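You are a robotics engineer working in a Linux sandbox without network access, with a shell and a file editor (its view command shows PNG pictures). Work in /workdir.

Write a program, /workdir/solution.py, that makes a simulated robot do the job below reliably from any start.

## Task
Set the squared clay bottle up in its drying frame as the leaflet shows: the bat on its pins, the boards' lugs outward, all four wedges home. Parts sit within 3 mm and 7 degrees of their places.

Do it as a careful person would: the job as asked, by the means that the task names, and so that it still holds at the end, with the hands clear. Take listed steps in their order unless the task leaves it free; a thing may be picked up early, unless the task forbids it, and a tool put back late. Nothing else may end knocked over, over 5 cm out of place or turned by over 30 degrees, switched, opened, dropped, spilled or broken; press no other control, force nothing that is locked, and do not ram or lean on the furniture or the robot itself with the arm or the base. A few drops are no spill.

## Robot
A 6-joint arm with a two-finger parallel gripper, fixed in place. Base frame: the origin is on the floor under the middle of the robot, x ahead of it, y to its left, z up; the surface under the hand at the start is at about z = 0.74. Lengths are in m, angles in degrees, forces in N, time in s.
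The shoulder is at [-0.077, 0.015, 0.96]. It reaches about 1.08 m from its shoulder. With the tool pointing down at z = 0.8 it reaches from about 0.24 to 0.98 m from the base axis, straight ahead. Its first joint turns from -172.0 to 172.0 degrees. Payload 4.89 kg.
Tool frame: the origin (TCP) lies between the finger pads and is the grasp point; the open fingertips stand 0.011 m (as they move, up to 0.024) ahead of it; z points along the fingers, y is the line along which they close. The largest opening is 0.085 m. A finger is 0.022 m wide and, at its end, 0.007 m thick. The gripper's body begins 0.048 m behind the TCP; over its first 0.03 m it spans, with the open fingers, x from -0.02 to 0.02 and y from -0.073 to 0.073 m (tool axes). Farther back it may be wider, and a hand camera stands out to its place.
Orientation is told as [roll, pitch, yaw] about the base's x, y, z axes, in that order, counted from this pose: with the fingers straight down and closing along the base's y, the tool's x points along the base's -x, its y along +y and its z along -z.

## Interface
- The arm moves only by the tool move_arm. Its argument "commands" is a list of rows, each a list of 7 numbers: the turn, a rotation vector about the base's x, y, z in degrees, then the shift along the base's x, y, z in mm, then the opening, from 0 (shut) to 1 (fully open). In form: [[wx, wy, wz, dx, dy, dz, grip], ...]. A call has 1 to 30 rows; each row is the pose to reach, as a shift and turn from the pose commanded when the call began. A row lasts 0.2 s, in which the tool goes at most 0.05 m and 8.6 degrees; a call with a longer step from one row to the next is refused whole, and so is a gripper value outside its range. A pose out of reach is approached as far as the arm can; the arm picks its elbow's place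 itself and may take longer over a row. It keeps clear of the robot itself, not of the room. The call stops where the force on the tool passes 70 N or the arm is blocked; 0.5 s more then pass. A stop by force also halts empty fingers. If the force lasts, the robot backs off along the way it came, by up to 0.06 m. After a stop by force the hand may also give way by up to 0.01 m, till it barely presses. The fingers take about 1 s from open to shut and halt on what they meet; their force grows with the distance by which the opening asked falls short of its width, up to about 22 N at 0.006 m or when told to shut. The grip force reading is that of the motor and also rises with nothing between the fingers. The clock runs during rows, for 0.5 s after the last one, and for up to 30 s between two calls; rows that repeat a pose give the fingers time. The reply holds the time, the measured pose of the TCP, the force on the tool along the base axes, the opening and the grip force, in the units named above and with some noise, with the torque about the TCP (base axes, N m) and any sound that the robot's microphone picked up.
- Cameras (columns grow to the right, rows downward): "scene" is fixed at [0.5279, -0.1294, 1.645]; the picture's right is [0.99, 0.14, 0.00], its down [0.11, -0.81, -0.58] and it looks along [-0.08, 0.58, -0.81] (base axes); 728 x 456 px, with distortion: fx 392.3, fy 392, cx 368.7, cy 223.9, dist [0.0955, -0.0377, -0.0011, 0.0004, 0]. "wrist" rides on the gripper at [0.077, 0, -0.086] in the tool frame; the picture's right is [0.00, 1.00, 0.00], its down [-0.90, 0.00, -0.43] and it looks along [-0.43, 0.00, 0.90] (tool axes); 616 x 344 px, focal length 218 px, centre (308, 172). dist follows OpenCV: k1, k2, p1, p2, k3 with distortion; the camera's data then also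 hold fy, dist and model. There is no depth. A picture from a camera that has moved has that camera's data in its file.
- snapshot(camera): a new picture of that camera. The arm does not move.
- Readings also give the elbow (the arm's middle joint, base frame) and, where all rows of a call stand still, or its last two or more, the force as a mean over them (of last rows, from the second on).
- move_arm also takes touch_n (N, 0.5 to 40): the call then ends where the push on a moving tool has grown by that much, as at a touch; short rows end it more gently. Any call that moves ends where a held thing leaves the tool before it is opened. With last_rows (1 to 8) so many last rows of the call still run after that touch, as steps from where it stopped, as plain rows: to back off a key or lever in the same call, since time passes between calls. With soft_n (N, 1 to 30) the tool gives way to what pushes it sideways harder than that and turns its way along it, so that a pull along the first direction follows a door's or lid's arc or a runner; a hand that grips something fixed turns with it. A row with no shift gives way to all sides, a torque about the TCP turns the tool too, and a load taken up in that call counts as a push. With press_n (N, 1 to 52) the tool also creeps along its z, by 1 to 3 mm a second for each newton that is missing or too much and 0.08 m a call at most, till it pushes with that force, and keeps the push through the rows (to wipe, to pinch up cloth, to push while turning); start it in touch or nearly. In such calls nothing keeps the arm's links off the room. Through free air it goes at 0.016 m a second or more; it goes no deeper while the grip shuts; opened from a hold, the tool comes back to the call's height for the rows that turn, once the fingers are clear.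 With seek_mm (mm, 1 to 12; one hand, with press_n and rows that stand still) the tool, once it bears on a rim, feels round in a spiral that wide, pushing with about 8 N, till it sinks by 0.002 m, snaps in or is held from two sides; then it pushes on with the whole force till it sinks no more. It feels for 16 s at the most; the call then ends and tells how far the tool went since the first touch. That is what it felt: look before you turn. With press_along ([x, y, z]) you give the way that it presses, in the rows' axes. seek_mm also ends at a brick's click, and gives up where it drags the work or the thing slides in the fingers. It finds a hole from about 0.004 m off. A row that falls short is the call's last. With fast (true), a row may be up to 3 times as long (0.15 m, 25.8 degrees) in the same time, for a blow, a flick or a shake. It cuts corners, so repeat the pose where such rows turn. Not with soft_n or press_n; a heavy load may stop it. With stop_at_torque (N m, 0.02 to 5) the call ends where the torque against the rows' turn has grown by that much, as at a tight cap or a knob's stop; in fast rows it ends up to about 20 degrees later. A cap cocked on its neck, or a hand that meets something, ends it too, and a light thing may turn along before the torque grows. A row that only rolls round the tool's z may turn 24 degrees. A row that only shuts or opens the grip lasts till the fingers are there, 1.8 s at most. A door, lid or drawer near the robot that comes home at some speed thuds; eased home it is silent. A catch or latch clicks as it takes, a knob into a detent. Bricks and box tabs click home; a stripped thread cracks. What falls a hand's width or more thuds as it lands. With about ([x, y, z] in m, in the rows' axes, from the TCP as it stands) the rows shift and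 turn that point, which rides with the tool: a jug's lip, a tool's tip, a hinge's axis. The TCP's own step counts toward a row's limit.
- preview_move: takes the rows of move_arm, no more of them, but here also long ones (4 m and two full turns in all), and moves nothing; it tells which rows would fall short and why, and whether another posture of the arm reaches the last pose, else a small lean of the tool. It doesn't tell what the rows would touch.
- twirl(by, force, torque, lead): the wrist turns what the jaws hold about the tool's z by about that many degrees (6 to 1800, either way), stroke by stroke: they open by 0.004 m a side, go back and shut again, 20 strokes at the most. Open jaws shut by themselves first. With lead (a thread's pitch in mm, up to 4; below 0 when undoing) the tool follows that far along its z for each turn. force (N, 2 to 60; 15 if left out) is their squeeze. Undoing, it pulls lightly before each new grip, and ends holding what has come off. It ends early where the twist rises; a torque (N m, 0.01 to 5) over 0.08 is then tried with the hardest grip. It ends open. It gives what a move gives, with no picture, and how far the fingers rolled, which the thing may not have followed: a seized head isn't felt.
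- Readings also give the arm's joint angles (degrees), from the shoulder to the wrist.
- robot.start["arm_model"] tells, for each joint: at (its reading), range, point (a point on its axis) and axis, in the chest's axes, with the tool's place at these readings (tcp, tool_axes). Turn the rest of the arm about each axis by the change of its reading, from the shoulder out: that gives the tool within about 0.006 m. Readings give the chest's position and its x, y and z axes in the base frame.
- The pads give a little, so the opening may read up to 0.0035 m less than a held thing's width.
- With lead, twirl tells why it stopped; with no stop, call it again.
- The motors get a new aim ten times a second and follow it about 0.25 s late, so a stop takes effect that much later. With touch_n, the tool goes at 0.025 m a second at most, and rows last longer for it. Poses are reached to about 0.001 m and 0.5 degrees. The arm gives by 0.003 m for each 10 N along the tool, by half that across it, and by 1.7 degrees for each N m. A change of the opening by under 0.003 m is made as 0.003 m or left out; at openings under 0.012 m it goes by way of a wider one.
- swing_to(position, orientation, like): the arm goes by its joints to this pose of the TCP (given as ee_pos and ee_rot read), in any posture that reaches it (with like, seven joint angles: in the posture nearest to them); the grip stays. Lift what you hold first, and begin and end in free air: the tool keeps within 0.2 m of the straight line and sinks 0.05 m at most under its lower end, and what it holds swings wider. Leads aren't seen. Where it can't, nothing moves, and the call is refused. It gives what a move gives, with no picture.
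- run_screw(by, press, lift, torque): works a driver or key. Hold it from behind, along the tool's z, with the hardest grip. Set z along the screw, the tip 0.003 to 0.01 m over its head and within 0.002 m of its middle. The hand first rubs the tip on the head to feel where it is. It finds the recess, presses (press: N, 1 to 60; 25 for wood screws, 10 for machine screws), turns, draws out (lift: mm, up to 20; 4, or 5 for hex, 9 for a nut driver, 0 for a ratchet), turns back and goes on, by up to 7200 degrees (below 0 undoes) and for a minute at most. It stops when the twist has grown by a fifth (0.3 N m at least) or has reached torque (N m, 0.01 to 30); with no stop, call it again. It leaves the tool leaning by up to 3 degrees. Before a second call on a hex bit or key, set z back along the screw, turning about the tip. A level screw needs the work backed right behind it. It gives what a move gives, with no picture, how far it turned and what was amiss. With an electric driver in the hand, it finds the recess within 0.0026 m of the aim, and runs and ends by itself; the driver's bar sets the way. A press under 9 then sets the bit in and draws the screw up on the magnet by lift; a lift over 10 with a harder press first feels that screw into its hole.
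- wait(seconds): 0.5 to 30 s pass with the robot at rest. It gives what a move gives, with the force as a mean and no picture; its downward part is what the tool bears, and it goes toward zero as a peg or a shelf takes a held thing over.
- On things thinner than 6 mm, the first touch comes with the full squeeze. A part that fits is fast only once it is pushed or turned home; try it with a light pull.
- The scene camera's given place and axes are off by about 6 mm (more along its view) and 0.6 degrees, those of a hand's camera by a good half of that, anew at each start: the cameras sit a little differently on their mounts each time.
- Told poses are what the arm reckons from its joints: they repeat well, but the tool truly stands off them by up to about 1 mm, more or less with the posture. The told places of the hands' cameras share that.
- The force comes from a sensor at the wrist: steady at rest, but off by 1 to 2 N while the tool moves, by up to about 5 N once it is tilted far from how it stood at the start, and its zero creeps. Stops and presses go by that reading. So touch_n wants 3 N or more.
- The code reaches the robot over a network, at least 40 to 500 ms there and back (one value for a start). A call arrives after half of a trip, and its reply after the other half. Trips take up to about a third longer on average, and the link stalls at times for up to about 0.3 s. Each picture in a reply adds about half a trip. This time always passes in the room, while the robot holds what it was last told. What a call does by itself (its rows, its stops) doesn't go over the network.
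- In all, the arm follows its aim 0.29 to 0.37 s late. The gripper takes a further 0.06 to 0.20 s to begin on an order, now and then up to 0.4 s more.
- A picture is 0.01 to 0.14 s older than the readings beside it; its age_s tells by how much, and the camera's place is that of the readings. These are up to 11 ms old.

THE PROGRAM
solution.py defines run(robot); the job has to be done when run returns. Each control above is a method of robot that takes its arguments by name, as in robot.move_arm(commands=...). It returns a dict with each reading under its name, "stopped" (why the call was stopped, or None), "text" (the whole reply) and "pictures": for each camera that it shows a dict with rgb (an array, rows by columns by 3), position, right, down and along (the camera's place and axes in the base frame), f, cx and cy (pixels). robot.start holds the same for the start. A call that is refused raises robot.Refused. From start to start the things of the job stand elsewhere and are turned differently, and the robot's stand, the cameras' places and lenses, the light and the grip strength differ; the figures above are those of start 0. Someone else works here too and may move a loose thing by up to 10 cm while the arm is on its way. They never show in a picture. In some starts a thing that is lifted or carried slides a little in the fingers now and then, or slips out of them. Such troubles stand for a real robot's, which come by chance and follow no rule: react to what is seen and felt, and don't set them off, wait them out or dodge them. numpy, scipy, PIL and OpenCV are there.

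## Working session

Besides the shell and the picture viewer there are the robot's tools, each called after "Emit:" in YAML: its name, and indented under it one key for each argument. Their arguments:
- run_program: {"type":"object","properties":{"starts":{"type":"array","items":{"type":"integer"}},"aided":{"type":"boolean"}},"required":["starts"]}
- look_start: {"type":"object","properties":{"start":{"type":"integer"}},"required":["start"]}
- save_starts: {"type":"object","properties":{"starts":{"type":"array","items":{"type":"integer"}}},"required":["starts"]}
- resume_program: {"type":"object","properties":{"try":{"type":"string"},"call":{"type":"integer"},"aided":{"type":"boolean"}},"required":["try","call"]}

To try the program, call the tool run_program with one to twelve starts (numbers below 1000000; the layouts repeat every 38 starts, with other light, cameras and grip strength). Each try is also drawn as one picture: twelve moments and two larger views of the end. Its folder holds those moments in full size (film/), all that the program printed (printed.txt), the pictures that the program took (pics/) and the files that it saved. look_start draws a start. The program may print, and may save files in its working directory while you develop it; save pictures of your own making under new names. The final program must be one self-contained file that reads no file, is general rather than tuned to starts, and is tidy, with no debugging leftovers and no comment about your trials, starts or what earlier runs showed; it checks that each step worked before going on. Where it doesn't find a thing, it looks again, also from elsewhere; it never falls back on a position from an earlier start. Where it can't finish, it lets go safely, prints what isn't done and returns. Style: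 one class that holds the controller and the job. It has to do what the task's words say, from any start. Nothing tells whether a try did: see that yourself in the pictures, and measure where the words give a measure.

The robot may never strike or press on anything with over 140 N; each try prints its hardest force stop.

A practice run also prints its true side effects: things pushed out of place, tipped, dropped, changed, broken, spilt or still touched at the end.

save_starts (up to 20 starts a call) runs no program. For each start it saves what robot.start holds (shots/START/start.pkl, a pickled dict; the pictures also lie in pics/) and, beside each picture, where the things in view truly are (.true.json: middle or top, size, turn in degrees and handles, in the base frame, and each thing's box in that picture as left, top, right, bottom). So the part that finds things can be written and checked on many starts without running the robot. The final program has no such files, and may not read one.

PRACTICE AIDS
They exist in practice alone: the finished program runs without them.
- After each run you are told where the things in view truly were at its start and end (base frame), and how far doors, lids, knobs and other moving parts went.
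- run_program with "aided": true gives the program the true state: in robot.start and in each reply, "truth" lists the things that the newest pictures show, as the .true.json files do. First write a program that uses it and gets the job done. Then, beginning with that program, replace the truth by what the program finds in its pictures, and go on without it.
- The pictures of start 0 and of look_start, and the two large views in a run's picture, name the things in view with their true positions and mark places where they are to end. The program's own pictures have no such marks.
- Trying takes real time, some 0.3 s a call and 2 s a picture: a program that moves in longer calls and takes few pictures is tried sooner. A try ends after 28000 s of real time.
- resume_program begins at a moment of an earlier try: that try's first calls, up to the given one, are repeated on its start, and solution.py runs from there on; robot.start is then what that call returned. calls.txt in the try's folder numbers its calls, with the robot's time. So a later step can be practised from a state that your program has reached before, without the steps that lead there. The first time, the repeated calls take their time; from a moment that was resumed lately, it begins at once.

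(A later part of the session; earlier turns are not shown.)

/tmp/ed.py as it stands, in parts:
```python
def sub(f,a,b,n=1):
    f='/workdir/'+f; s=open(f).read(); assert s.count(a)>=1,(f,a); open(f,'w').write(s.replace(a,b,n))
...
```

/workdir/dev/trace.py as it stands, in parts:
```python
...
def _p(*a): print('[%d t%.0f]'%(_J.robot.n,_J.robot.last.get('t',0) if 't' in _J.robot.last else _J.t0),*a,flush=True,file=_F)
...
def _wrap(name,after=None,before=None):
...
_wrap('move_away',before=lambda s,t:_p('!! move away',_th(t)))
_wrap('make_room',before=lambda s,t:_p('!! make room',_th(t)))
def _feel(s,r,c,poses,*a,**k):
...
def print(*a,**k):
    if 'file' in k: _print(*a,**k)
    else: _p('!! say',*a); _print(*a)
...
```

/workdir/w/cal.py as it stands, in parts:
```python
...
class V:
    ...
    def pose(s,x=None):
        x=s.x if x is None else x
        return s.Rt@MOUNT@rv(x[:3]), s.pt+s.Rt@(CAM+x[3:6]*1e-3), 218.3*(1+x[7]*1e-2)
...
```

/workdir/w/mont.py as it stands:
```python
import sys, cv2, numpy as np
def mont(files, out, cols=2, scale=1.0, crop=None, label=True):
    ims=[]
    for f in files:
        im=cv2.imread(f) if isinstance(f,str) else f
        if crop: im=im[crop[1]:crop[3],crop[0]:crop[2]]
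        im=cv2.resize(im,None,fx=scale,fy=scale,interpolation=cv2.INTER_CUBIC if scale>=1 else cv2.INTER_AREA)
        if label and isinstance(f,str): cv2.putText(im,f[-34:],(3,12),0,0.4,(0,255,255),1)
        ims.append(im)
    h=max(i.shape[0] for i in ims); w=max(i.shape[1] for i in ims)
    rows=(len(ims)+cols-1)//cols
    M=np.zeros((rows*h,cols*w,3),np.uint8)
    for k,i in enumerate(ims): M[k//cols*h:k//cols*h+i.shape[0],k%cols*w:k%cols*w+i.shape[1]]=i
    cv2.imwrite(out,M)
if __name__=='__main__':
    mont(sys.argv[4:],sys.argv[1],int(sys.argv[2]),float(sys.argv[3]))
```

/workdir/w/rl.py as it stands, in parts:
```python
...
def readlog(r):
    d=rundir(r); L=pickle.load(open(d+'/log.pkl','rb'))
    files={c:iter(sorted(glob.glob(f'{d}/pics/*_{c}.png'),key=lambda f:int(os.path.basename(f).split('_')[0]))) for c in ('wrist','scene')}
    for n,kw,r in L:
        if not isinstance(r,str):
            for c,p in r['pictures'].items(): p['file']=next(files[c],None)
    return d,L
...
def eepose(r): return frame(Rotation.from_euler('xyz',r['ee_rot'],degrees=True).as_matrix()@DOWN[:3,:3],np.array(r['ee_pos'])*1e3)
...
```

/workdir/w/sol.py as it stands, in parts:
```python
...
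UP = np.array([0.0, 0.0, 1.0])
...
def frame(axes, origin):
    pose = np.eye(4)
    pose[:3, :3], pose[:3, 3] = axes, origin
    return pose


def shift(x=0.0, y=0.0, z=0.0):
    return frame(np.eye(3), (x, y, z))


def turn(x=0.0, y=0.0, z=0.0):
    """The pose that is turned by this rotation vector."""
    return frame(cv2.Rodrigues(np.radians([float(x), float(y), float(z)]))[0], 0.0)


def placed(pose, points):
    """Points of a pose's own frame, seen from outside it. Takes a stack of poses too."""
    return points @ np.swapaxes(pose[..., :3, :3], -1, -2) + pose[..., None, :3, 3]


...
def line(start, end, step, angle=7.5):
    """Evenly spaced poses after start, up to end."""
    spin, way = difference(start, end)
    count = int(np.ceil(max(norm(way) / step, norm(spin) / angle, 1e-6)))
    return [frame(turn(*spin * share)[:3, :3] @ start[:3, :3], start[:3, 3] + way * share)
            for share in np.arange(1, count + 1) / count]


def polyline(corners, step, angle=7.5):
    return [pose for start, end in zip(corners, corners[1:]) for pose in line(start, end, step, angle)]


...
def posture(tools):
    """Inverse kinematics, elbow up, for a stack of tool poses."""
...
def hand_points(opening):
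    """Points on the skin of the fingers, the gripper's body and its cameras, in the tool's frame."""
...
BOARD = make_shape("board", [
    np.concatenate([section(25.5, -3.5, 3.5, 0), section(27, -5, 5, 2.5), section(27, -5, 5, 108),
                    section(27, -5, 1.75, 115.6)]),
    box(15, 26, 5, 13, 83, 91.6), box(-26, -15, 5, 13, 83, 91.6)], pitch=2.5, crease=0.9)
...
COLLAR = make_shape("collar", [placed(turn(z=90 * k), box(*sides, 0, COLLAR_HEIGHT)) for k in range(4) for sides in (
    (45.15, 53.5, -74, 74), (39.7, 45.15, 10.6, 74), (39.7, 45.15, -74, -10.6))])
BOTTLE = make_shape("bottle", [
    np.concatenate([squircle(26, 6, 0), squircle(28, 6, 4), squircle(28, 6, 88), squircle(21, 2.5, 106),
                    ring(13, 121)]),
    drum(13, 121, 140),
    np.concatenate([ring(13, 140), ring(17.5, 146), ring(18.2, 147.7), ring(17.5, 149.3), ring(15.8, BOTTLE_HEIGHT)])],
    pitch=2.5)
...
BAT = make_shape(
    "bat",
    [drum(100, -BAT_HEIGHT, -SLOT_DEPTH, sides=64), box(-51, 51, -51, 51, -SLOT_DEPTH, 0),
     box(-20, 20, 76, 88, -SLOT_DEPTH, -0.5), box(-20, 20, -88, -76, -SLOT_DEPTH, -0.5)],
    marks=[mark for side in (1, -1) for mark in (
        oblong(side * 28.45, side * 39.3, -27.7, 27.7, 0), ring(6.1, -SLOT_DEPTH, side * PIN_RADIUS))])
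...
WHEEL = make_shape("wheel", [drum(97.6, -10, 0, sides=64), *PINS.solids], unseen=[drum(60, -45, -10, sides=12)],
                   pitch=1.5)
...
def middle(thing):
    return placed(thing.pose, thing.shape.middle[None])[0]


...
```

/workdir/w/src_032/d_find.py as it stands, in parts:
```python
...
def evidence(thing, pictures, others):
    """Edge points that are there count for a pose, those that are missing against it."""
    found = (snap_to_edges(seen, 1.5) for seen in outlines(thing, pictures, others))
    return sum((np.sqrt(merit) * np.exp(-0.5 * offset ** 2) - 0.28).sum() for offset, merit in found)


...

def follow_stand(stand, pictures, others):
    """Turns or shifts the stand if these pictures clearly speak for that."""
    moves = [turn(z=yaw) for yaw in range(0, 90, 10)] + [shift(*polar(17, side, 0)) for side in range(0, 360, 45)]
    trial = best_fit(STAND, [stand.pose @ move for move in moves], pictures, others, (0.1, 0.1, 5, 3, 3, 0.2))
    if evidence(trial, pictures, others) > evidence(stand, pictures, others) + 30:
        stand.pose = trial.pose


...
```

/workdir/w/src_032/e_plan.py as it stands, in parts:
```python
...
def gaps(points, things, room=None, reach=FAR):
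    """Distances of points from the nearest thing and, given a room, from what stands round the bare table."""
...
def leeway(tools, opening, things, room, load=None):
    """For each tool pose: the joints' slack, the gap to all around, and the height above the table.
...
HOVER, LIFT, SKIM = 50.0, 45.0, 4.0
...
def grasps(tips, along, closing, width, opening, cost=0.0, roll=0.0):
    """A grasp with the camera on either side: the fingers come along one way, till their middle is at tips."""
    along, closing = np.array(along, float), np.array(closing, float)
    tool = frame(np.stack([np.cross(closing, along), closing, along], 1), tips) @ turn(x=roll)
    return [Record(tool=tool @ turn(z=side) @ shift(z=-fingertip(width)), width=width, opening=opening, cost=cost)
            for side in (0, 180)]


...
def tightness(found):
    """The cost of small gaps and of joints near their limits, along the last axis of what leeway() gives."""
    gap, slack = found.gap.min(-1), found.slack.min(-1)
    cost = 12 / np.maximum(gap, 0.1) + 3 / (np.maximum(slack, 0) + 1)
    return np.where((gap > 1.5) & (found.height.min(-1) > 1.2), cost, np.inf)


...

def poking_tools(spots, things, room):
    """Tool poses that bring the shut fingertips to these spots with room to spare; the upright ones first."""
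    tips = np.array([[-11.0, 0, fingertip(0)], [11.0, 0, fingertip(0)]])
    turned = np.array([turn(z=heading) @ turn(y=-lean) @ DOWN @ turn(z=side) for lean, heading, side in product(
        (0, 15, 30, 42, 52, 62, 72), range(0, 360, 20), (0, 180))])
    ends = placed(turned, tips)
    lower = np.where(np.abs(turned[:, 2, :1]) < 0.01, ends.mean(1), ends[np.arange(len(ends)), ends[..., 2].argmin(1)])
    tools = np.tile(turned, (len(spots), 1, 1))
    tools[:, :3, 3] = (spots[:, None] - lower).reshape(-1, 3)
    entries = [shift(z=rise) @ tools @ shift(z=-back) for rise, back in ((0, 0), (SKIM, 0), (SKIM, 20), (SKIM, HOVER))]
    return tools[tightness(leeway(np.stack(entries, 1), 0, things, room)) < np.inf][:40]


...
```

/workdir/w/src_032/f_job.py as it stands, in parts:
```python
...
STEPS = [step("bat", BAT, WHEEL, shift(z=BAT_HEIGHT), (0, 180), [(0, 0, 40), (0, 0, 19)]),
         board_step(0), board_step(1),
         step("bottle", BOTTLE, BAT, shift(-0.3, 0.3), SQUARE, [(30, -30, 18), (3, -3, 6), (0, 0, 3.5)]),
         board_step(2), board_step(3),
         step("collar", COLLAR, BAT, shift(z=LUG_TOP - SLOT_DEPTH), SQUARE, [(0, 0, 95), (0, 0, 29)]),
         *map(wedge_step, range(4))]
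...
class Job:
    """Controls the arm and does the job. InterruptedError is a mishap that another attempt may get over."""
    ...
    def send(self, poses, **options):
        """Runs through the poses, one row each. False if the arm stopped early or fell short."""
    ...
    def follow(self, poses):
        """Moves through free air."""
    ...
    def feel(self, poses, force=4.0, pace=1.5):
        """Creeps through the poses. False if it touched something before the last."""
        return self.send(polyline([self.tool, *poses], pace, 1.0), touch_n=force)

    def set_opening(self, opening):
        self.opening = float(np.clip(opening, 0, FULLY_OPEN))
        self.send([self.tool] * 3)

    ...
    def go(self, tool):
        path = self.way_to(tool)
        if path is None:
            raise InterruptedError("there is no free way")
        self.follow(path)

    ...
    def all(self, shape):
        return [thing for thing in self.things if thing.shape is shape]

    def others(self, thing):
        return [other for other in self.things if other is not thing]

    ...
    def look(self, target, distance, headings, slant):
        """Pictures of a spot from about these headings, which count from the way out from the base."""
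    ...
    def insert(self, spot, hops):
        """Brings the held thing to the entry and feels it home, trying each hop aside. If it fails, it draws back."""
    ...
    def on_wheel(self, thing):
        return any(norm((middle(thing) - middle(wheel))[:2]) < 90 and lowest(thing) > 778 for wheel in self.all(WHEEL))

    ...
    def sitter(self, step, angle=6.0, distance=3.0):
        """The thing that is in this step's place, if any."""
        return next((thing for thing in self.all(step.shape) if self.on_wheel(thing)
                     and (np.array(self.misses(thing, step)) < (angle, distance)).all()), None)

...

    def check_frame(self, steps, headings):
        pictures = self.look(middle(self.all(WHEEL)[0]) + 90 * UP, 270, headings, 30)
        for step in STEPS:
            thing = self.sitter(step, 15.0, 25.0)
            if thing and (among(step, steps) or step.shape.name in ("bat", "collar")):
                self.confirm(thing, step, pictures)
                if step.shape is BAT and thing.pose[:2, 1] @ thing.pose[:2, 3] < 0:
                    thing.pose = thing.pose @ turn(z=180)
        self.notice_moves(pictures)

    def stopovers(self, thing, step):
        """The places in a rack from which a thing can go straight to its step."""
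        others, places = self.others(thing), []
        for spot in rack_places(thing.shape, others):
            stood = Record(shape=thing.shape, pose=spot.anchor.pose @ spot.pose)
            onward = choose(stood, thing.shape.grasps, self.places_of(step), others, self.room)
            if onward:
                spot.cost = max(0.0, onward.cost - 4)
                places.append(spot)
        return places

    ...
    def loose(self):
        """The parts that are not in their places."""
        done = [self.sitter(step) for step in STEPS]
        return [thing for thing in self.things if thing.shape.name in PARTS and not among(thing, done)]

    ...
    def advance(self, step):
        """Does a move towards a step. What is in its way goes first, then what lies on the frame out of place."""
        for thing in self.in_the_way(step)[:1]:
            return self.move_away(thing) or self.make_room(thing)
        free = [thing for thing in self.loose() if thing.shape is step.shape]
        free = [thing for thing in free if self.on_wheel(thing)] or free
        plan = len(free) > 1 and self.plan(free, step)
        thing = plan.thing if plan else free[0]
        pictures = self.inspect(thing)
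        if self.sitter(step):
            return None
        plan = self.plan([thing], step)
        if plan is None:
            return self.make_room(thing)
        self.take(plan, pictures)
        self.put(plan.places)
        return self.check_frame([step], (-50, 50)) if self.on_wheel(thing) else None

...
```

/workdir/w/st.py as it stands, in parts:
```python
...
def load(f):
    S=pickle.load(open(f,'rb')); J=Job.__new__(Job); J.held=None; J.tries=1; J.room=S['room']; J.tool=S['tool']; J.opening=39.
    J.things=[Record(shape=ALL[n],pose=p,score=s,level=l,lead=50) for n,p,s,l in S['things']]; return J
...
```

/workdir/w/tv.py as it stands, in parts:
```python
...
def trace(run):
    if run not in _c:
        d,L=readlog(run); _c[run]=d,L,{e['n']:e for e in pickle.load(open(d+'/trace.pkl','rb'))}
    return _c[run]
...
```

```bash
cd /workdir; python - <<'E'
import sys; sys.path.insert(0,'w')
from ed import *
sub('src/d_find.py','''def follow_stand(stand, pictures, others):''','''def lean_of(seat, pictures, others):
    """By how much the board in this seat leans outward."""
    def tipped(angle):
        return Record(shape=BOARD, pose=seat @ shift(z=8) @ turn(x=-angle) @ shift(z=-8))
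    return max(np.arange(-1, 4.6, 0.5), key=lambda angle: evidence(tipped(angle), pictures, others))


def follow_stand(stand, pictures, others):''')
sub('src/e_plan.py','''def poking_tools(spots, things, room):''','''def nudge_way(seat, others, room):
    """Tool poses that bring shut fingers down outside a board and in to where it stands upright; None if too tight."""
    tools = [grasp.tool for lean in (0, 12, 24) for grasp in grasps(
        (0, 5.5 + 11 * np.cos(np.radians(lean)), 102), turn(x=-lean)[:3, :3] @ -UP, (1, 0, 0), 0.0, 0.0)]
    ways = [[seat @ shift(0, out, up) @ tool for out, up in ((14, HOVER), (14, 0), (0, 0))] for tool in tools]
    costs = tightness(leeway(ways, 0, others, room))
    return ways[costs.argmin()] if costs.min() < np.inf else None


def poking_tools(spots, things, room):''')
sub('src/f_job.py','''    def check_frame(self, steps, headings):
        pictures = self.look(middle(self.all(WHEEL)[0]) + 90 * UP, 270, headings, 30)
''','''    def look_at_frame(self, headings):
        return self.look(middle(self.all(WHEEL)[0]) + 90 * UP, 270, headings, 30)

    def check_frame(self, steps, headings):
        pictures = self.look_at_frame(headings)
''')
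sub('src/f_job.py','''    def stopovers(self, thing, step):''','''    def straighten_boards(self):
        """Nudges upright the boards that lean outward in their slots, since the collar would not pass them."""
        seats = [(self.all(BAT)[0].pose @ step.poses[0], self.others(self.sitter(step)))
                 for step in STEPS if step.shape is BOARD]
        for _ in range(3):
            pictures = self.look_at_frame((-50, 50))
            ways = [nudge_way(seat, others, self.room) for seat, others in seats if lean_of(seat, pictures, others) > 1]
            if not any(ways):
                return
            for way in filter(None, ways):
                self.set_opening(0)
                self.go(way[0])
                self.feel(way[1:])
                self.follow(polyline([self.tool, way[1], way[0]], 8))

    def stopovers(self, thing, step):''')
sub('src/f_job.py','''        free = [thing for thing in self.loose() if thing.shape is step.shape]
''','''        if step.shape is COLLAR:
            self.straighten_boards()
        free = [thing for thing in self.loose() if thing.shape is step.shape]
''')
sub('dev/trace.py','''_wrap('make_room',''','''_lean0=lean_of
def lean_of(seat,*a):
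    r=_lean0(seat,*a); _p('  lean %.1f'%r,'!!' if r>1 else ''); return r
_wrap('straighten_boards')
_wrap('make_room',''')
open('dev/lean.py','w').write('''_let0=Job.let_go; _LR=np.random.default_rng(5)
def _let(self):
    h=self.held
    if h and h.shape is BOARD and self.on_wheel(h) and h.pose[2,2]>.99 and _LR.random()<.7:
        pv=h.pose@shift(z=8); self.send(line(self.tool,pv@turn(x=-4.0)@inv(pv)@self.tool,2,1)+[pv@turn(x=-4.0)@inv(pv)@self.tool]*2)
    return _let0(self)
Job.let_go=_let
''')
E
awk 'length>120 {print FILENAME": "FNR}' src/*.py; python build.py log lean drop trace
python - <<'E'
import sys; sys.path.insert(0,'w')
from st import *
out=[]
for n in range(38):
    J=load('w/lay_%d.pkl'%n); w=J.all(WHEEL)[0]; bat=J.all(BAT)[0]; bat.pose=w.pose@shift(z=27); J.all(BOTTLE)[0].pose=bat.pose.copy(); S=[s for s in STEPS if s.shape is BOARD]
    for b,s in zip(J.all(BOARD),S): b.pose=bat.pose@s.poses[0]
    W=[nudge_way(b.pose,J.others(b),J.room) for b in J.all(BOARD)]
    out.append(''.join('-' if x is None else str(round(np.degrees(np.arccos(min(1,-x[0][2,2])))/12)) for x in W))
    if n==0: print([round(float(gaps(placed(x[2],hand_points(0)),[b]).min()),2) for x,b in zip(W,J.all(BOARD))])
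print(' '.join(out))
E
```

```text
2166 lines
[0.5, 0.5, 0.5, 0.5]
0201 0222 0211 0222 0222 0212 0201 0222 0201 0222 0222 0201 0212 0212 0222 0201 0211 0222 0201 0211 0212 0222 0211 0211 0100 0222 0211 0100 0201 0211 0201 0211 0222 0212 0212 0212 0211 0222
```

Emit:
run_program:
  starts: [2015,2016,2017,2018,2019,2020]
  aided: true

```text
start 2015: the program ran to its end; ended at 3206 s after 1280 calls; force stops 20, the hardest at 120 N; side effects: df bottle was dropped, not set down; picture: runs/034_start2015/film.png
truly, at the start (base frame, m): slotted bat middle [0.341, 0.62, 0.783], turned 0.0 degrees; squared clay bottle middle [0.537, 0.35, 0.815], turned 25.0 degrees; wooden collar middle [0.686, 0.448, 0.748], turned 93.0 degrees; drying board middle [0.501, 0.197, 0.746], turned 108.0 degrees; drying board middle [0.776, 0.111, 0.746], turned 104.0 degrees; drying board middle [0.853, 0.403, 0.746], turned -180.0 degrees; drying board middle [0.923, 0.312, 0.746], turned -12.0 degrees; red wedge middle [0.115, 0.698, 0.777], turned -44.0 degrees; red wedge middle [0.148, 0.732, 0.777], turned -44.0 degrees; red wedge middle [0.182, 0.767, 0.777], turned -44.0 degrees; red wedge middle [0.215, 0.801, 0.777], turned -44.0 degrees; board rack middle [0.725, 0.223, 0.753], turned -45.0 degrees
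truly, at the end (base frame, m): slotted bat middle [0.445, 0.447, 0.798], turned -45.0 degrees; squared clay bottle middle [0.403, 0.189, 0.815], turned 22.0 degrees; wooden collar middle [0.686, 0.448, 0.748], turned 93.0 degrees; drying board middle [0.418, 0.421, 0.852], turned -45.0 degrees; drying board middle [0.472, 0.473, 0.852], turned 135.0 degrees; drying board middle [0.853, 0.403, 0.746], turned -180.0 degrees; drying board middle [0.419, 0.474, 0.852], turned -135.0 degrees; red wedge middle [0.115, 0.698, 0.777], turned -44.0 degrees; red wedge middle [0.148, 0.732, 0.777], turned -44.0 degrees; red wedge middle [0.182, 0.767, 0.777], turned -44.0 degrees; red wedge middle [0.215, 0.801, 0.777], turned -44.0 degrees; board rack middle [0.724, 0.223, 0.753], turned -45.0 degrees
Trying again: the bottle slipped out of the fingers.
Trying again: the bat slipped out of the fingers.
Trying again: (test) let the board fall.
Trying again: the arm was stopped on its way.
Trying again: the arm was stopped on its way.
Trying again: (test) let the bottle fall.
Trying again: the bottle slipped out of the fingers.
Trying again: the arm was stopped on its way.
Trying again: the arm was stopped on its way.
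Trying again: the bottle slipped out of the fingers.
Trying again: the arm was stopped on its way.
Trying again: the arm was stopped on its way.
Trying again: (test) let the bottle fall.
Trying again: the arm was stopped on its way.
Trying again: the arm was stopped on its way.
Trying again: the arm was stopped on its way.
Trying again: the arm was stopped on its way.
Trying again: the bottle slipped out of the fingers.
Trying again: the arm was stopped on its way.
Trying again: (test) let the bottle fall.
Trying again: the bottle slipped out of the fingers.
Trying again: the arm was stopped on its way.
Trying again: (test) let the bottle fall.
Trying again: the arm was stopped on its way.
Trying again: the arm was stopped on its way.
Trying again: (test) let the bottle fall.
Trying again: the arm was stopped on its way.
Trying again: the arm was stopped on its way.
Trying again: the arm was stopped on its way.
Trying again: the arm was stopped on its way.
Trying again: the arm was stopped on its way.
Trying again: the arm was stopped on its way.
Trying again: the arm was stopped on its way.
Giving up: too much has gone wrong. Not done: bottle, board 4, collar, wedge 1, wedge 2, wedge 3, wedge 4.

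start 2016: the program ran to its end; ended at 2128 s after 974 calls; force stops 0; side effects: none; picture: runs/034_start2016/film.png
truly, at the start (base frame, m): slotted bat middle [0.444, 0.658, 0.783], turned -10.0 degrees; squared clay bottle middle [0.622, 0.569, 0.815], turned 137.0 degrees; wooden collar middle [0.779, 0.446, 0.748], turned -65.0 degrees; drying board middle [0.575, 0.21, 0.746], turned 143.0 degrees; drying board middle [0.953, 0.213, 0.746], turned -63.0 degrees; drying board middle [0.579, 0.092, 0.746], turned -69.0 degrees; drying board middle [0.734, 0.196, 0.77], turned 45.0 degrees; red wedge middle [0.211, 0.757, 0.777], turned -65.0 degrees; red wedge middle [0.255, 0.778, 0.777], turned -65.0 degrees; red wedge middle [0.298, 0.798, 0.777], turned -65.0 degrees; red wedge middle [0.341, 0.819, 0.777], turned -65.0 degrees
truly, at the end (base frame, m): slotted bat middle [0.516, 0.445, 0.798], turned -45.0 degrees; squared clay bottle middle [0.516, 0.445, 0.887], turned -136.0 degrees; wooden collar middle [0.517, 0.445, 0.894], turned -45.0 degrees; drying board middle [0.49, 0.472, 0.852], turned -136.0 degrees; drying board middle [0.49, 0.418, 0.852], turned -45.0 degrees; drying board middle [0.543, 0.471, 0.852], turned 134.0 degrees; drying board middle [0.543, 0.418, 0.852], turned 45.0 degrees; red wedge middle [0.485, 0.478, 0.895], turned -135.0 degrees; red wedge middle [0.55, 0.476, 0.895], turned 135.0 degrees; red wedge middle [0.484, 0.413, 0.895], turned -45.0 degrees; red wedge middle [0.549, 0.413, 0.895], turned 45.0 degrees; bat rest middle [0.444, 0.658, 0.755], turned -35.0 degrees
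Trying again: (test) let the bottle fall.
Trying again: (test) let the board fall.
Trying again: (test) let the wedge fall.
Trying again: (test) let the wedge fall.
Trying again: (test) let the wedge fall.
The drying frame is set up.

start 2017: the program ran to its end; ended at 1711 s after 794 calls; force stops 0; side effects: none; picture: runs/034_start2017/film.png
truly, at the start (base frame, m): slotted bat middle [0.319, 0.637, 0.783], turned -38.0 degrees; squared clay bottle middle [0.573, 0.289, 0.815], turned 32.0 degrees; wooden collar middle [0.737, 0.514, 0.748], turned 161.0 degrees; drying board middle [0.373, 0.306, 0.746], turned 143.0 degrees; drying board middle [0.488, 0.119, 0.746], turned 103.0 degrees; drying board middle [0.397, 0.112, 0.746], turned -162.0 degrees; drying board middle [0.673, 0.385, 0.798], turned -33.0 degrees; red wedge middle [0.091, 0.742, 0.777], turned -64.0 degrees; red wedge middle [0.134, 0.763, 0.777], turned -64.0 degrees; red wedge middle [0.177, 0.784, 0.777], turned -64.0 degrees; red wedge middle [0.22, 0.805, 0.777], turned -64.0 degrees; board rack middle [0.725, 0.223, 0.753], turned -45.0 degrees
truly, at the end (base frame, m): slotted bat middle [0.446, 0.445, 0.798], turned -45.0 degrees; squared clay bottle middle [0.447, 0.445, 0.887], turned 135.0 degrees; wooden collar middle [0.446, 0.446, 0.894], turned -135.0 degrees; drying board middle [0.473, 0.419, 0.852], turned 45.0 degrees; drying board middle [0.42, 0.419, 0.852], turned -46.0 degrees; drying board middle [0.42, 0.472, 0.852], turned -135.0 degrees; drying board middle [0.472, 0.472, 0.852], turned 135.0 degrees; red wedge middle [0.414, 0.414, 0.895], turned -44.0 degrees; red wedge middle [0.479, 0.414, 0.895], turned 45.0 degrees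; red wedge middle [0.478, 0.478, 0.895], turned 135.0 degrees; red wedge middle [0.414, 0.477, 0.895], turned -135.0 degrees; bat rest middle [0.319, 0.637, 0.755], turned -63.0 degrees; leaflet middle [0.556, 0.805, 0.873], turned -43.0 degrees
Trying again: (test) let the board fall.
Trying again: (test) let the board fall.
Trying again: (test) let the board fall.
Trying again: the board slipped out of the fingers.
Trying again: the board slipped out of the fingers.
Trying again: the collar slipped out of the fingers.
Trying again: (test) let the collar fall.
Trying again: (test) let the wedge fall.
The drying frame is set up.

start 2018: the program ran to its end; ended at 1193 s after 559 calls; force stops 0; side effects: none; picture: runs/034_start2018/film.png
truly, at the start (base frame, m): slotted bat middle [0.357, 0.65, 0.783], turned -6.0 degrees; squared clay bottle middle [0.868, 0.339, 0.815], turned 9.0 degrees; wooden collar middle [0.721, 0.485, 0.748], turned -45.0 degrees; drying board middle [0.58, 0.07, 0.746], turned 80.0 degrees; drying board middle [0.854, 0.215, 0.798], turned -89.0 degrees; drying board middle [0.727, 0.061, 0.746], turned -62.0 degrees; drying board middle [0.536, 0.349, 0.746], turned 107.0 degrees; red wedge middle [0.13, 0.753, 0.777], turned -61.0 degrees; red wedge middle [0.172, 0.777, 0.777], turned -61.0 degrees; red wedge middle [0.214, 0.8, 0.777], turned -61.0 degrees; red wedge middle [0.255, 0.824, 0.777], turned -61.0 degrees
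truly, at the end (base frame, m): slotted bat middle [0.446, 0.444, 0.798], turned -45.0 degrees; squared clay bottle middle [0.446, 0.444, 0.887], turned 136.0 degrees; wooden collar middle [0.457, 0.454, 0.901], turned -134.0 degrees; drying board middle [0.472, 0.471, 0.852], turned 136.0 degrees; drying board middle [0.419, 0.417, 0.852], turned -44.0 degrees; drying board middle [0.472, 0.417, 0.852], turned 45.0 degrees; red wedge middle [0.13, 0.753, 0.777], turned -61.0 degrees; red wedge middle [0.172, 0.777, 0.777], turned -61.0 degrees; red wedge middle [0.214, 0.8, 0.777], turned -61.0 degrees; red wedge middle [0.255, 0.824, 0.777], turned -61.0 degrees; bat rest middle [0.357, 0.65, 0.755], turned -31.0 degrees
Trying again: (test) let the board fall.
Trying again: the board slipped out of the fingers.
Trying again: (test) let the board fall.
Trying again: the collar slipped out of the fingers.
Trying again: (test) let the collar fall.
Trying again: (test) let the collar fall.
Trying again: there is no room to take the collar.
Trying again: there is no room to take the collar.
Trying again: there is no room to take the collar.
Trying again: there is no room to take the collar.
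Trying again: there is no room to take the collar.
Giving up: there is no room to take the collar. Not done: collar, wedge 1, wedge 2, wedge 3, wedge 4.

start 2019: the program ran to its end; ended at 2869 s after 1404 calls; force stops 9, the hardest at 114 N; side effects: none; picture: runs/034_start2019/film.png
truly, at the start (base frame, m): slotted bat middle [0.321, 0.763, 0.783], turned -41.0 degrees; squared clay bottle middle [0.424, 0.643, 0.815], turned -34.0 degrees; wooden collar middle [0.61, 0.561, 0.748], turned -64.0 degrees; drying board middle [0.543, 0.438, 0.746], turned 82.0 degrees; drying board middle [0.408, 0.248, 0.746], turned 94.0 degrees; drying board middle [0.455, 0.387, 0.746], turned -138.0 degrees; drying board middle [0.527, 0.293, 0.746], turned -14.0 degrees; red wedge middle [0.058, 0.832, 0.777], turned -73.0 degrees; red wedge middle [0.104, 0.846, 0.777], turned -73.0 degrees; red wedge middle [0.15, 0.86, 0.777], turned -73.0 degrees; red wedge middle [0.196, 0.874, 0.777], turned -73.0 degrees; board rack middle [0.654, 0.293, 0.753], turned -45.0 degrees
truly, at the end (base frame, m): slotted bat middle [0.375, 0.516, 0.798], turned -45.0 degrees; squared clay bottle middle [0.596, 0.481, 0.815], turned -46.0 degrees; wooden collar middle [0.376, 0.513, 0.894], turned 45.0 degrees; drying board middle [0.349, 0.542, 0.852], turned -135.0 degrees; drying board middle [0.401, 0.543, 0.852], turned 135.0 degrees; drying board middle [0.403, 0.488, 0.852], turned 45.0 degrees; drying board middle [0.348, 0.489, 0.852], turned -44.0 degrees; red wedge middle [0.345, 0.48, 0.895], turned -44.0 degrees; red wedge middle [0.409, 0.481, 0.895], turned 45.0 degrees; red wedge middle [0.344, 0.546, 0.895], turned -135.0 degrees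; red wedge middle [0.408, 0.546, 0.895], turned 135.0 degrees; board rack middle [0.654, 0.293, 0.753], turned -45.0 degrees
Trying again: (test) let the bat fall.
Trying again: (test) let the board fall.
Trying again: (test) let the board fall.
Trying again: the fingers met something on their way in.
Trying again: (test) let the board fall.
Trying again: (test) let the board fall.
Trying again: (test) let the wedge fall.
Trying again: a bottle is not where it was.
Trying again: the arm was stopped on its way.
Trying again: the arm was stopped on its way.
Trying again: the arm was stopped on its way.
Trying again: the arm was stopped on its way.
Trying again: the arm was stopped on its way.
Trying again: the arm was stopped on its way.
Trying again: the arm was stopped on its way.
Trying again: the arm was stopped on its way.
Giving up: the arm was stopped on its way. Not done: bottle.

start 2020: the program ran to its end; ended at 4043 s after 2179 calls; force stops 0; side effects: none; picture: runs/034_start2020/film.png
truly, at the start (base frame, m): slotted bat middle [0.4, 0.68, 0.783], turned -10.0 degrees; squared clay bottle middle [0.592, 0.409, 0.815], turned -30.0 degrees; wooden collar middle [0.811, 0.592, 0.748], turned 43.0 degrees; drying board middle [0.695, 0.34, 0.746], turned -116.0 degrees; drying board middle [0.432, 0.339, 0.746], turned 106.0 degrees; drying board middle [0.64, 0.449, 0.746], turned -136.0 degrees; drying board middle [0.59, 0.225, 0.798], turned 113.0 degrees; red wedge middle [0.16, 0.706, 0.777], turned -33.0 degrees; red wedge middle [0.186, 0.747, 0.777], turned -33.0 degrees; red wedge middle [0.212, 0.787, 0.777], turned -33.0 degrees; red wedge middle [0.238, 0.827, 0.777], turned -33.0 degrees; board rack middle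 [0.795, 0.294, 0.753], turned -45.0 degrees
truly, at the end (base frame, m): slotted bat middle [0.517, 0.516, 0.798], turned -45.0 degrees; squared clay bottle middle [0.517, 0.516, 0.887], turned -135.0 degrees; wooden collar middle [0.518, 0.517, 0.894], turned -134.0 degrees; drying board middle [0.491, 0.49, 0.852], turned -44.0 degrees; drying board middle [0.491, 0.543, 0.852], turned -135.0 degrees; drying board middle [0.544, 0.49, 0.852], turned 45.0 degrees; drying board middle [0.544, 0.543, 0.852], turned 135.0 degrees; red wedge middle [0.486, 0.549, 0.895], turned -135.0 degrees; red wedge middle [0.551, 0.485, 0.895], turned 45.0 degrees; red wedge middle [0.55, 0.549, 0.895], turned 136.0 degrees; red wedge middle [0.212, 0.787, 0.777], turned -33.0 degrees; wedge rack middle [0.203, 0.773, 0.762], turned -33.0 degrees; bat rest middle [0.4, 0.68, 0.755], turned -35.0 degrees
Trying again: (test) let the board fall.
Trying again: (test) let the board fall.
Trying again: (test) let the board fall.
Trying again: (test) let the board fall.
Trying again: (test) let the bottle fall.
Trying again: (test) let the board fall.
Giving up: too much has gone wrong. Not done: wedge 4.
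```

```bash
cd /workdir; grep -n "!!\|=====" runs/034_start2015/trace.txt | sed -n 1,62p | cut -c1-170
```

```text
2:[28 t63] ===== bat
3:[28 t63] !! move away bottle[537, 349, 815] 0.58 Linf t0
5:[33 t99] take bottle cost 3.7 to !! table grasp (0.0 0.0 147.1 | 127.3 127.3 0.0) out 1
8:[42 t122] !! lose bottle[537, 350, 861] 0.56 Linf t0
9:[42 t122] !! say Trying again: the bottle slipped out of the fingers.
10:[42 t122] !! search [537. 350. 770.]
12:[48 t134] ===== bat
13:[48 t134] !! move away bottle[446, 307, 768] 0.52 Linf t90
15:[53 t151] !! make room bottle[446, 307, 768] 0.49 Linf t90
16:[53 t151] !! drag bottle[446, 307, 768] 0.49 Linf t90 [ 31. -26.   0.] (374.0 317.6 766.4 | 152.0 -26.8 74.2)
18:[62 t176] !! lose bottle[446, 307, 768] 0.49 Linf t90
19:[62 t176] !! dragged [368. 306. 804.] [ 2.9  2.3 -0.3]
20:[62 t176] !! search [468. 289. 770.]
22:[70 t198] ===== bat
23:[70 t198] !! move away bottle[469, 295, 768] 0.47 Linf t90
25:[75 t214] take bottle cost 5.1 to !! table grasp (0.0 7.6 73.8 | 100.8 100.8 -41.8) out 1
28:[94 t262]   hold same 0.39 slid 0.70 (-1.0 -3.2 -2.5 | -1.5 0.9 0.2) chg (-0.2 -3.2 -2.6 | -1.5 0.2 -0.4) w55.9 !! SLID
31:[100 t275] ===== bat
37:[122 t322] !! lose bat[445, 446, 817] 0.71 Linf t0
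38:[122 t322] !! say Trying again: the bat slipped out of the fingers.
39:[122 t322] !! search [445. 446. 770.]
41:[129 t338] ===== board 1
50:[157 t406] ===== board 1
56:[174 t452] !! lose board[634, 361, 893] 0.63 L70 t0
57:[174 t452] !! say Trying again: (test) let the board fall.
58:[174 t452] !! search [634. 361. 770.]
60:[180 t464] ===== board 1
70:[214 t549] ===== board 1
79:[242 t613] ===== board 1
90:[276 t690] ===== board 2
99:[306 t760] ===== board 2
105:[329 t815]   hold same 0.29 slid 0.67 (-0.2 1.4 -6.3 | 0.7 0.2 0.8) chg (-0.0 1.6 -6.3 | 0.8 0.0 0.2) w54.1 !! SLID
110:[340 t840] ===== bottle
115:[356 t885] !! say Trying again: the arm was stopped on its way.
116:[356 t885] !! set aside 0
117:[364 t900]   hold same 0.29 slid 0.52 (2.3 -0.3 7.2 | 0.0 -1.1 -1.5) chg (2.0 -1.7 7.2 | -0.5 -0.9 -5.4) w30.4 !! SLID
120:[370 t915] ===== bottle
125:[387 t964] !! say Trying again: the arm was stopped on its way.
126:[387 t964] !! set aside 0
127:[395 t980]   hold same 0.27 slid 0.46 (2.1 0.2 6.3 | 0.2 -0.9 -2.7) chg (1.9 -0.7 6.3 | -0.1 -0.8 -5.0) w30.4 !! SLID
128:[397 t985]   kept 0.46 of 113 !!
130:[401 t994] ===== bottle
135:[418 t1041] !! lose bottle[419, 410, 1015] 0.51 Linf t0
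136:[418 t1041] !! say Trying again: (test) let the bottle fall.
137:[418 t1041] !! search [419. 410. 770.]
139:[425 t1058] ===== bottle
141:[430 t1092] take bottle cost 11.5 to !! table grasp (0.0 8.4 68.3 | 87.3 -87.3 55.6) out 1
144:[438 t1111] !! lose bottle[462, 236, 813] 0.49 Linf t90
145:[438 t1111] !! say Trying again: the bottle slipped out of the fingers.
146:[438 t1111] !! search [462. 236. 770.]
149:[450 t1157] ===== bottle
151:[454 t1167] take bottle cost 12.5 to !! table grasp (0.0 8.4 68.3 | 87.3 -87.3 55.6) out 1
157:[476 t1213] ===== bottle
162:[492 t1255] !! say Trying again: the arm was stopped on its way.
163:[492 t1255] !! set aside 0
164:[499 t1267]   hold same 0.26 slid 0.57 (1.4 -2.6 8.4 | -1.5 -1.1 4.9) chg (1.9 -1.7 8.4 | -1.1 -1.3 5.8) w30.4 !! SLID
167:[505 t1281] ===== bottle
172:[521 t1326] !! say Trying again: the arm was stopped on its way.
173:[521 t1326] !! set aside 0
174:[528 t1338]   hold same 0.27 slid 0.59 (1.0 -2.2 8.0 | -1.2 -0.8 4.9) chg (1.5 -1.3 8.0 | -0.8 -1.0 5.2) w30.4 !! SLID
177:[534 t1352] ===== bottle
182:[548 t1390] !! lose bottle[412, 173, 861] 0.46 Linf t0
```

```bash
cd /workdir; grep -h "lean" runs/034_*/trace.txt | awk '{printf "%s ", $4} NR%4==0{printf "| "}'; echo; tail -32 runs/034_start2020/trace.txt | cut -c1-190
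```

```text
0.5 0.5 3.5 -0.5 | 0.5 0.5 -0.5 -0.5 | 0.0 0.0 3.5 3.5 | 0.0 0.0 -0.5 -0.5 | 0.5 0.0 -0.5 -0.5 | 0.0 0.0 -1.0 -0.5 | 0.0 0.0 3.5 3.5 | 0.5 0.0 0.5 0.5 | 0.0 0.0 0.5 1.0 | 0.5 0.0 0.5 0.5 | 0.0 -0.5 -0.5 -0.5 | 0.0 0.0 -0.5 0.0 | 0.0 -0.5 -0.5 0.0 | 0.0 0.0 -0.5 -0.5 | 0.0 0.0 -0.5 -0.5 | 0.0 -0.5 -0.5 0.0 | 0.0 0.0 3.0 3.5 | 0.0 0.0 -0.5 -0.5 | 3.5 0.0 3.5 3.5 | 0.0 0.0 -0.5 -0.5 | 
[2087 t3881]   hold same 0.65 slid 0.72 (0.0 -0.1 0.3 | 0.4 0.0 0.2) chg (-0.0 -0.3 0.7 | 0.3 0.1 0.1) w27.9 slid
[2089 t3884]   kept 0.88 of 99 
[2092 t3893]   insert wedge rack 1 True short -3.5 
[2094 t3896] ===== wedge 4
[2099 t3904] refit True wedge[212, 788, 776] 0.65 L41 t0 moved (0.0 -0.3 -4.3 | 0.0 0.1 1.3)
[2099 t3904] take wedge cost 10.1 to wedge rack grasp (0.0 19.1 33.3 | 107.3 107.3 -33.8) out 1
[2102 t3910]   there 0.75 n80 of 0.65 
[2104 t3915]   there 0.71 n99 of 0.65 
[2108 t3922]   weight 0.66 
[2115 t3928]   hold same 0.65 slid 0.72 (-0.0 0.0 0.4 | 0.6 -0.0 -0.2) chg (0.0 -0.1 0.8 | 0.5 -0.1 -0.2) w27.9 slid
[2117 t3932]   kept 0.86 of 92 
[2120 t3940]   insert wedge rack 1 True short -3.1 
[2122 t3944] ===== wedge 4
[2127 t3952] refit True wedge[212, 788, 776] 0.65 L40 t0 moved (0.4 -0.0 -4.3 | 0.0 0.1 1.4)
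[2127 t3952] take wedge cost 10.1 to wedge rack grasp (0.0 19.1 33.3 | 107.3 107.3 -33.8) out 1
[2130 t3958]   there 0.70 n80 of 0.65 
[2132 t3963]   there 0.69 n99 of 0.65 
[2136 t3971]   weight 0.94 
[2143 t3977]   hold same 0.62 slid 0.71 (-0.0 -0.0 0.3 | 0.6 -0.1 -0.4) chg (-0.1 -0.1 0.7 | 0.5 -0.0 -0.4) w27.9 slid
[2145 t3980]   kept 0.84 of 93 
[2148 t3989]   insert wedge rack 1 True short -3.3 
[2150 t3992] ===== wedge 4
[2155 t4000] refit True wedge[212, 788, 776] 0.63 L40 t0 moved (0.2 -0.0 -4.3 | 0.0 0.1 0.9)
[2155 t4000] take wedge cost 10.1 to wedge rack grasp (0.0 19.1 33.3 | 107.3 107.3 -33.8) out 1
[2158 t4006]   there 0.73 n80 of 0.63 
[2160 t4011]   there 0.75 n99 of 0.63 
[2164 t4018]   weight 0.71 
[2171 t4025]   hold same 0.43 slid 0.75 (-0.0 0.3 -3.9 | 2.4 -0.0 -0.1) chg (-0.0 0.3 -3.6 | 2.4 0.0 -0.1) w27.9 !! SLID
[2173 t4028]   kept 0.83 of 106 
[2176 t4037]   insert wedge rack 1 True short -3.4 
[2178 t4040] !! say Giving up: too much has gone wrong. Not done: wedge 4.
[2179 t4043] end; real 3258 s, cpu 184 s, pictures 630, MB 315
```

```bash
cd /workdir; python - <<'E'
import sys; sys.path.insert(0,'w')
from rl import *
for run,a,b in (('034_start2015',352,357),):
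    d,L=readlog(run)
    for i in range(a,b+1):
        n,kw,r=L[i]
        if n!='move_arm': continue
        c=np.array(kw['commands']); print(i,len(c),'last',c[-1].round(0),'->',(np.array(r['ee_pos'])*1e3).round(),np.array(r['ee_rot']),r['force'],r['stopped'],r['joint angles'],'t',r['t'])
        if r['stopped']:
            print(r['text'][:420]); T0=eepose(L[i-1][2]); P=[frame(turn(*x[:3])[:3,:3]@T0[:3,:3],T0[:3,3]+x[3:6]) for x in c]
            for p,an,s in list(zip(P,posture(P).angles,posture(P).slack))[::2]: print('  ',p[:3,3].round(),an.round(),round(s))
E
grep -n "wedge" runs/034_start2020/trace.txt | grep -v "there\|kept" | sed -n 1,30p | cut -c1-150 | grep "take\|====\|!!" | head -24
```

```text
352 3 last [0. 0. 0. 0. 0. 0. 0.] -> [224. 391. 887.] [   0.1    0.1 -149.5] [-0.3, -1.0, 1.5] None [49.0, 0.7, 0.0, 130.1, 130.8, 90.2, -161.5] t 871.4
353 3 last [ 0.  0.  0.  0.  0. 45.  0.] -> [223. 391. 932.] [   0.1    0.1 -149.5] [-0.5, -0.3, -2.2] None [49.0, -3.9, 0.0, 126.3, 122.4, 90.2, -161.5] t 873.1
354 20 last [  0.   0. -55. 116.  27. 154.   0.] -> [ 340.  417. 1086.] [  0.   -0.1 155.8] [-0.6, -0.3, -2.0] None [40.6, -0.5, 0.0, 98.7, 98.2, 89.9, -115.2] t 878.2
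355 18 last [  -0.   -0.  -51.  105.  -13. -110.    0.] -> [ 450.  406. 1047.] [ -1.6  -0.5 104.2] [-3.0, -1.6, 4.5] stopped in row 18: the force on the tool passed its limit at 106 N (the readings are from after the stop); the commanded pose is now the measured one [32.5, 8.1, 0.0, 95.9, 105.7, 90.0, -71.8] t 882.9
t: 882.9
ee_pos: [0.4498, 0.4065, 1.0471]
ee_rot: [-1.6, -0.5, 104.2]
force: [-3.0, -1.6, 4.5]
torque: [0.08, 0.21, 0.01]
grip_width: 0.0307
grip_force: 23.6
joint angles: [32.5, 8.1, 0.0, 95.9, 105.7, 90.0, -71.8]
elbow: [0.1072, 0.038, 1.3809]
joints allow a turn about the tool's z of: [240.0, -100.0]
chest position: [-0.0002, -0.0001, 0.96]
chest axes: [[1.0, 0.0, 0.0003], [0.0, 1.0, 0.0003], [-0.0003, -0.0003, 1.
   [ 348.  418. 1086.] [  40.    0.   90. -112.] 14
   [ 364.  417. 1086.] [  39.    0.   90. -105.] 15
   [ 380.  415. 1086.] [ 38.   0.  90. -99.] 17
   [ 396.  413. 1086.] [ 36.   0.  90. -92.] 18
   [ 413.  411. 1086.] [ 35.   0.  90. -85.] 19
   [ 429.  408. 1086.] [ 34.   0.  90. -79.] 20
   [ 446.  404. 1064.] [ 32.   0.  90. -72.] 22
   [ 446.  404. 1020.] [ 32.   0.  90. -72.] 23
   [446. 404. 976.] [ 32.   0.  90. -72.] 25
356 4 last [ 0.  0.  0.  0. -0. 40.  0.] -> [ 450.  407. 1088.] [ -1.4  -0.3 104.3] [-0.4, 0.0, -1.7] None [32.5, 7.2, 0.0, 90.8, 99.4, 90.1, -71.8] t 884.7
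357 20 last [  -2.    0.   79. -164.   10.    0.    0.] -> [ 286.  417. 1088.] [  -0.5    0.2 -176.8] [0.0, -0.2, -1.9] None [45.0, -4.8, 0.0, 102.7, 98.4, 89.8, -138.2] t 889.8
192:[617 t1342] ===== wedge 1
194:[623 t1354] take wedge cost 5.5 to collar grasp (0.0 13.0 27.5 | 127.3 127.3 0.0) out 1
204:[652 t1413] ===== wedge 2
206:[658 t1426] take wedge cost 6.3 to collar grasp (0.0 13.0 27.5 | 127.3 127.3 0.0) out 1
216:[688 t1488] ===== wedge 3
218:[694 t1501] take wedge cost 5.8 to collar grasp (0.0 13.0 27.5 | 127.3 127.3 0.0) out 1
228:[722 t1552] ===== wedge 4
230:[728 t1565] take wedge cost 10.1 to wedge rack grasp (0.0 19.1 33.3 | 107.3 107.3 -33.8) out 1
237:[751 t1605] ===== wedge 4
239:[756 t1614] take wedge cost 10.1 to wedge rack grasp (0.0 19.1 33.3 | 107.3 107.3 -33.8) out 1
246:[779 t1655] ===== wedge 4
248:[784 t1663] take wedge cost 10.1 to wedge rack grasp (0.0 19.1 33.3 | 107.3 107.3 -33.8) out 1
255:[807 t1703] ===== wedge 4
257:[812 t1712] take wedge cost 10.1 to wedge rack grasp (0.0 19.1 33.3 | 107.3 107.3 -33.8) out 1
264:[835 t1751] ===== wedge 4
```

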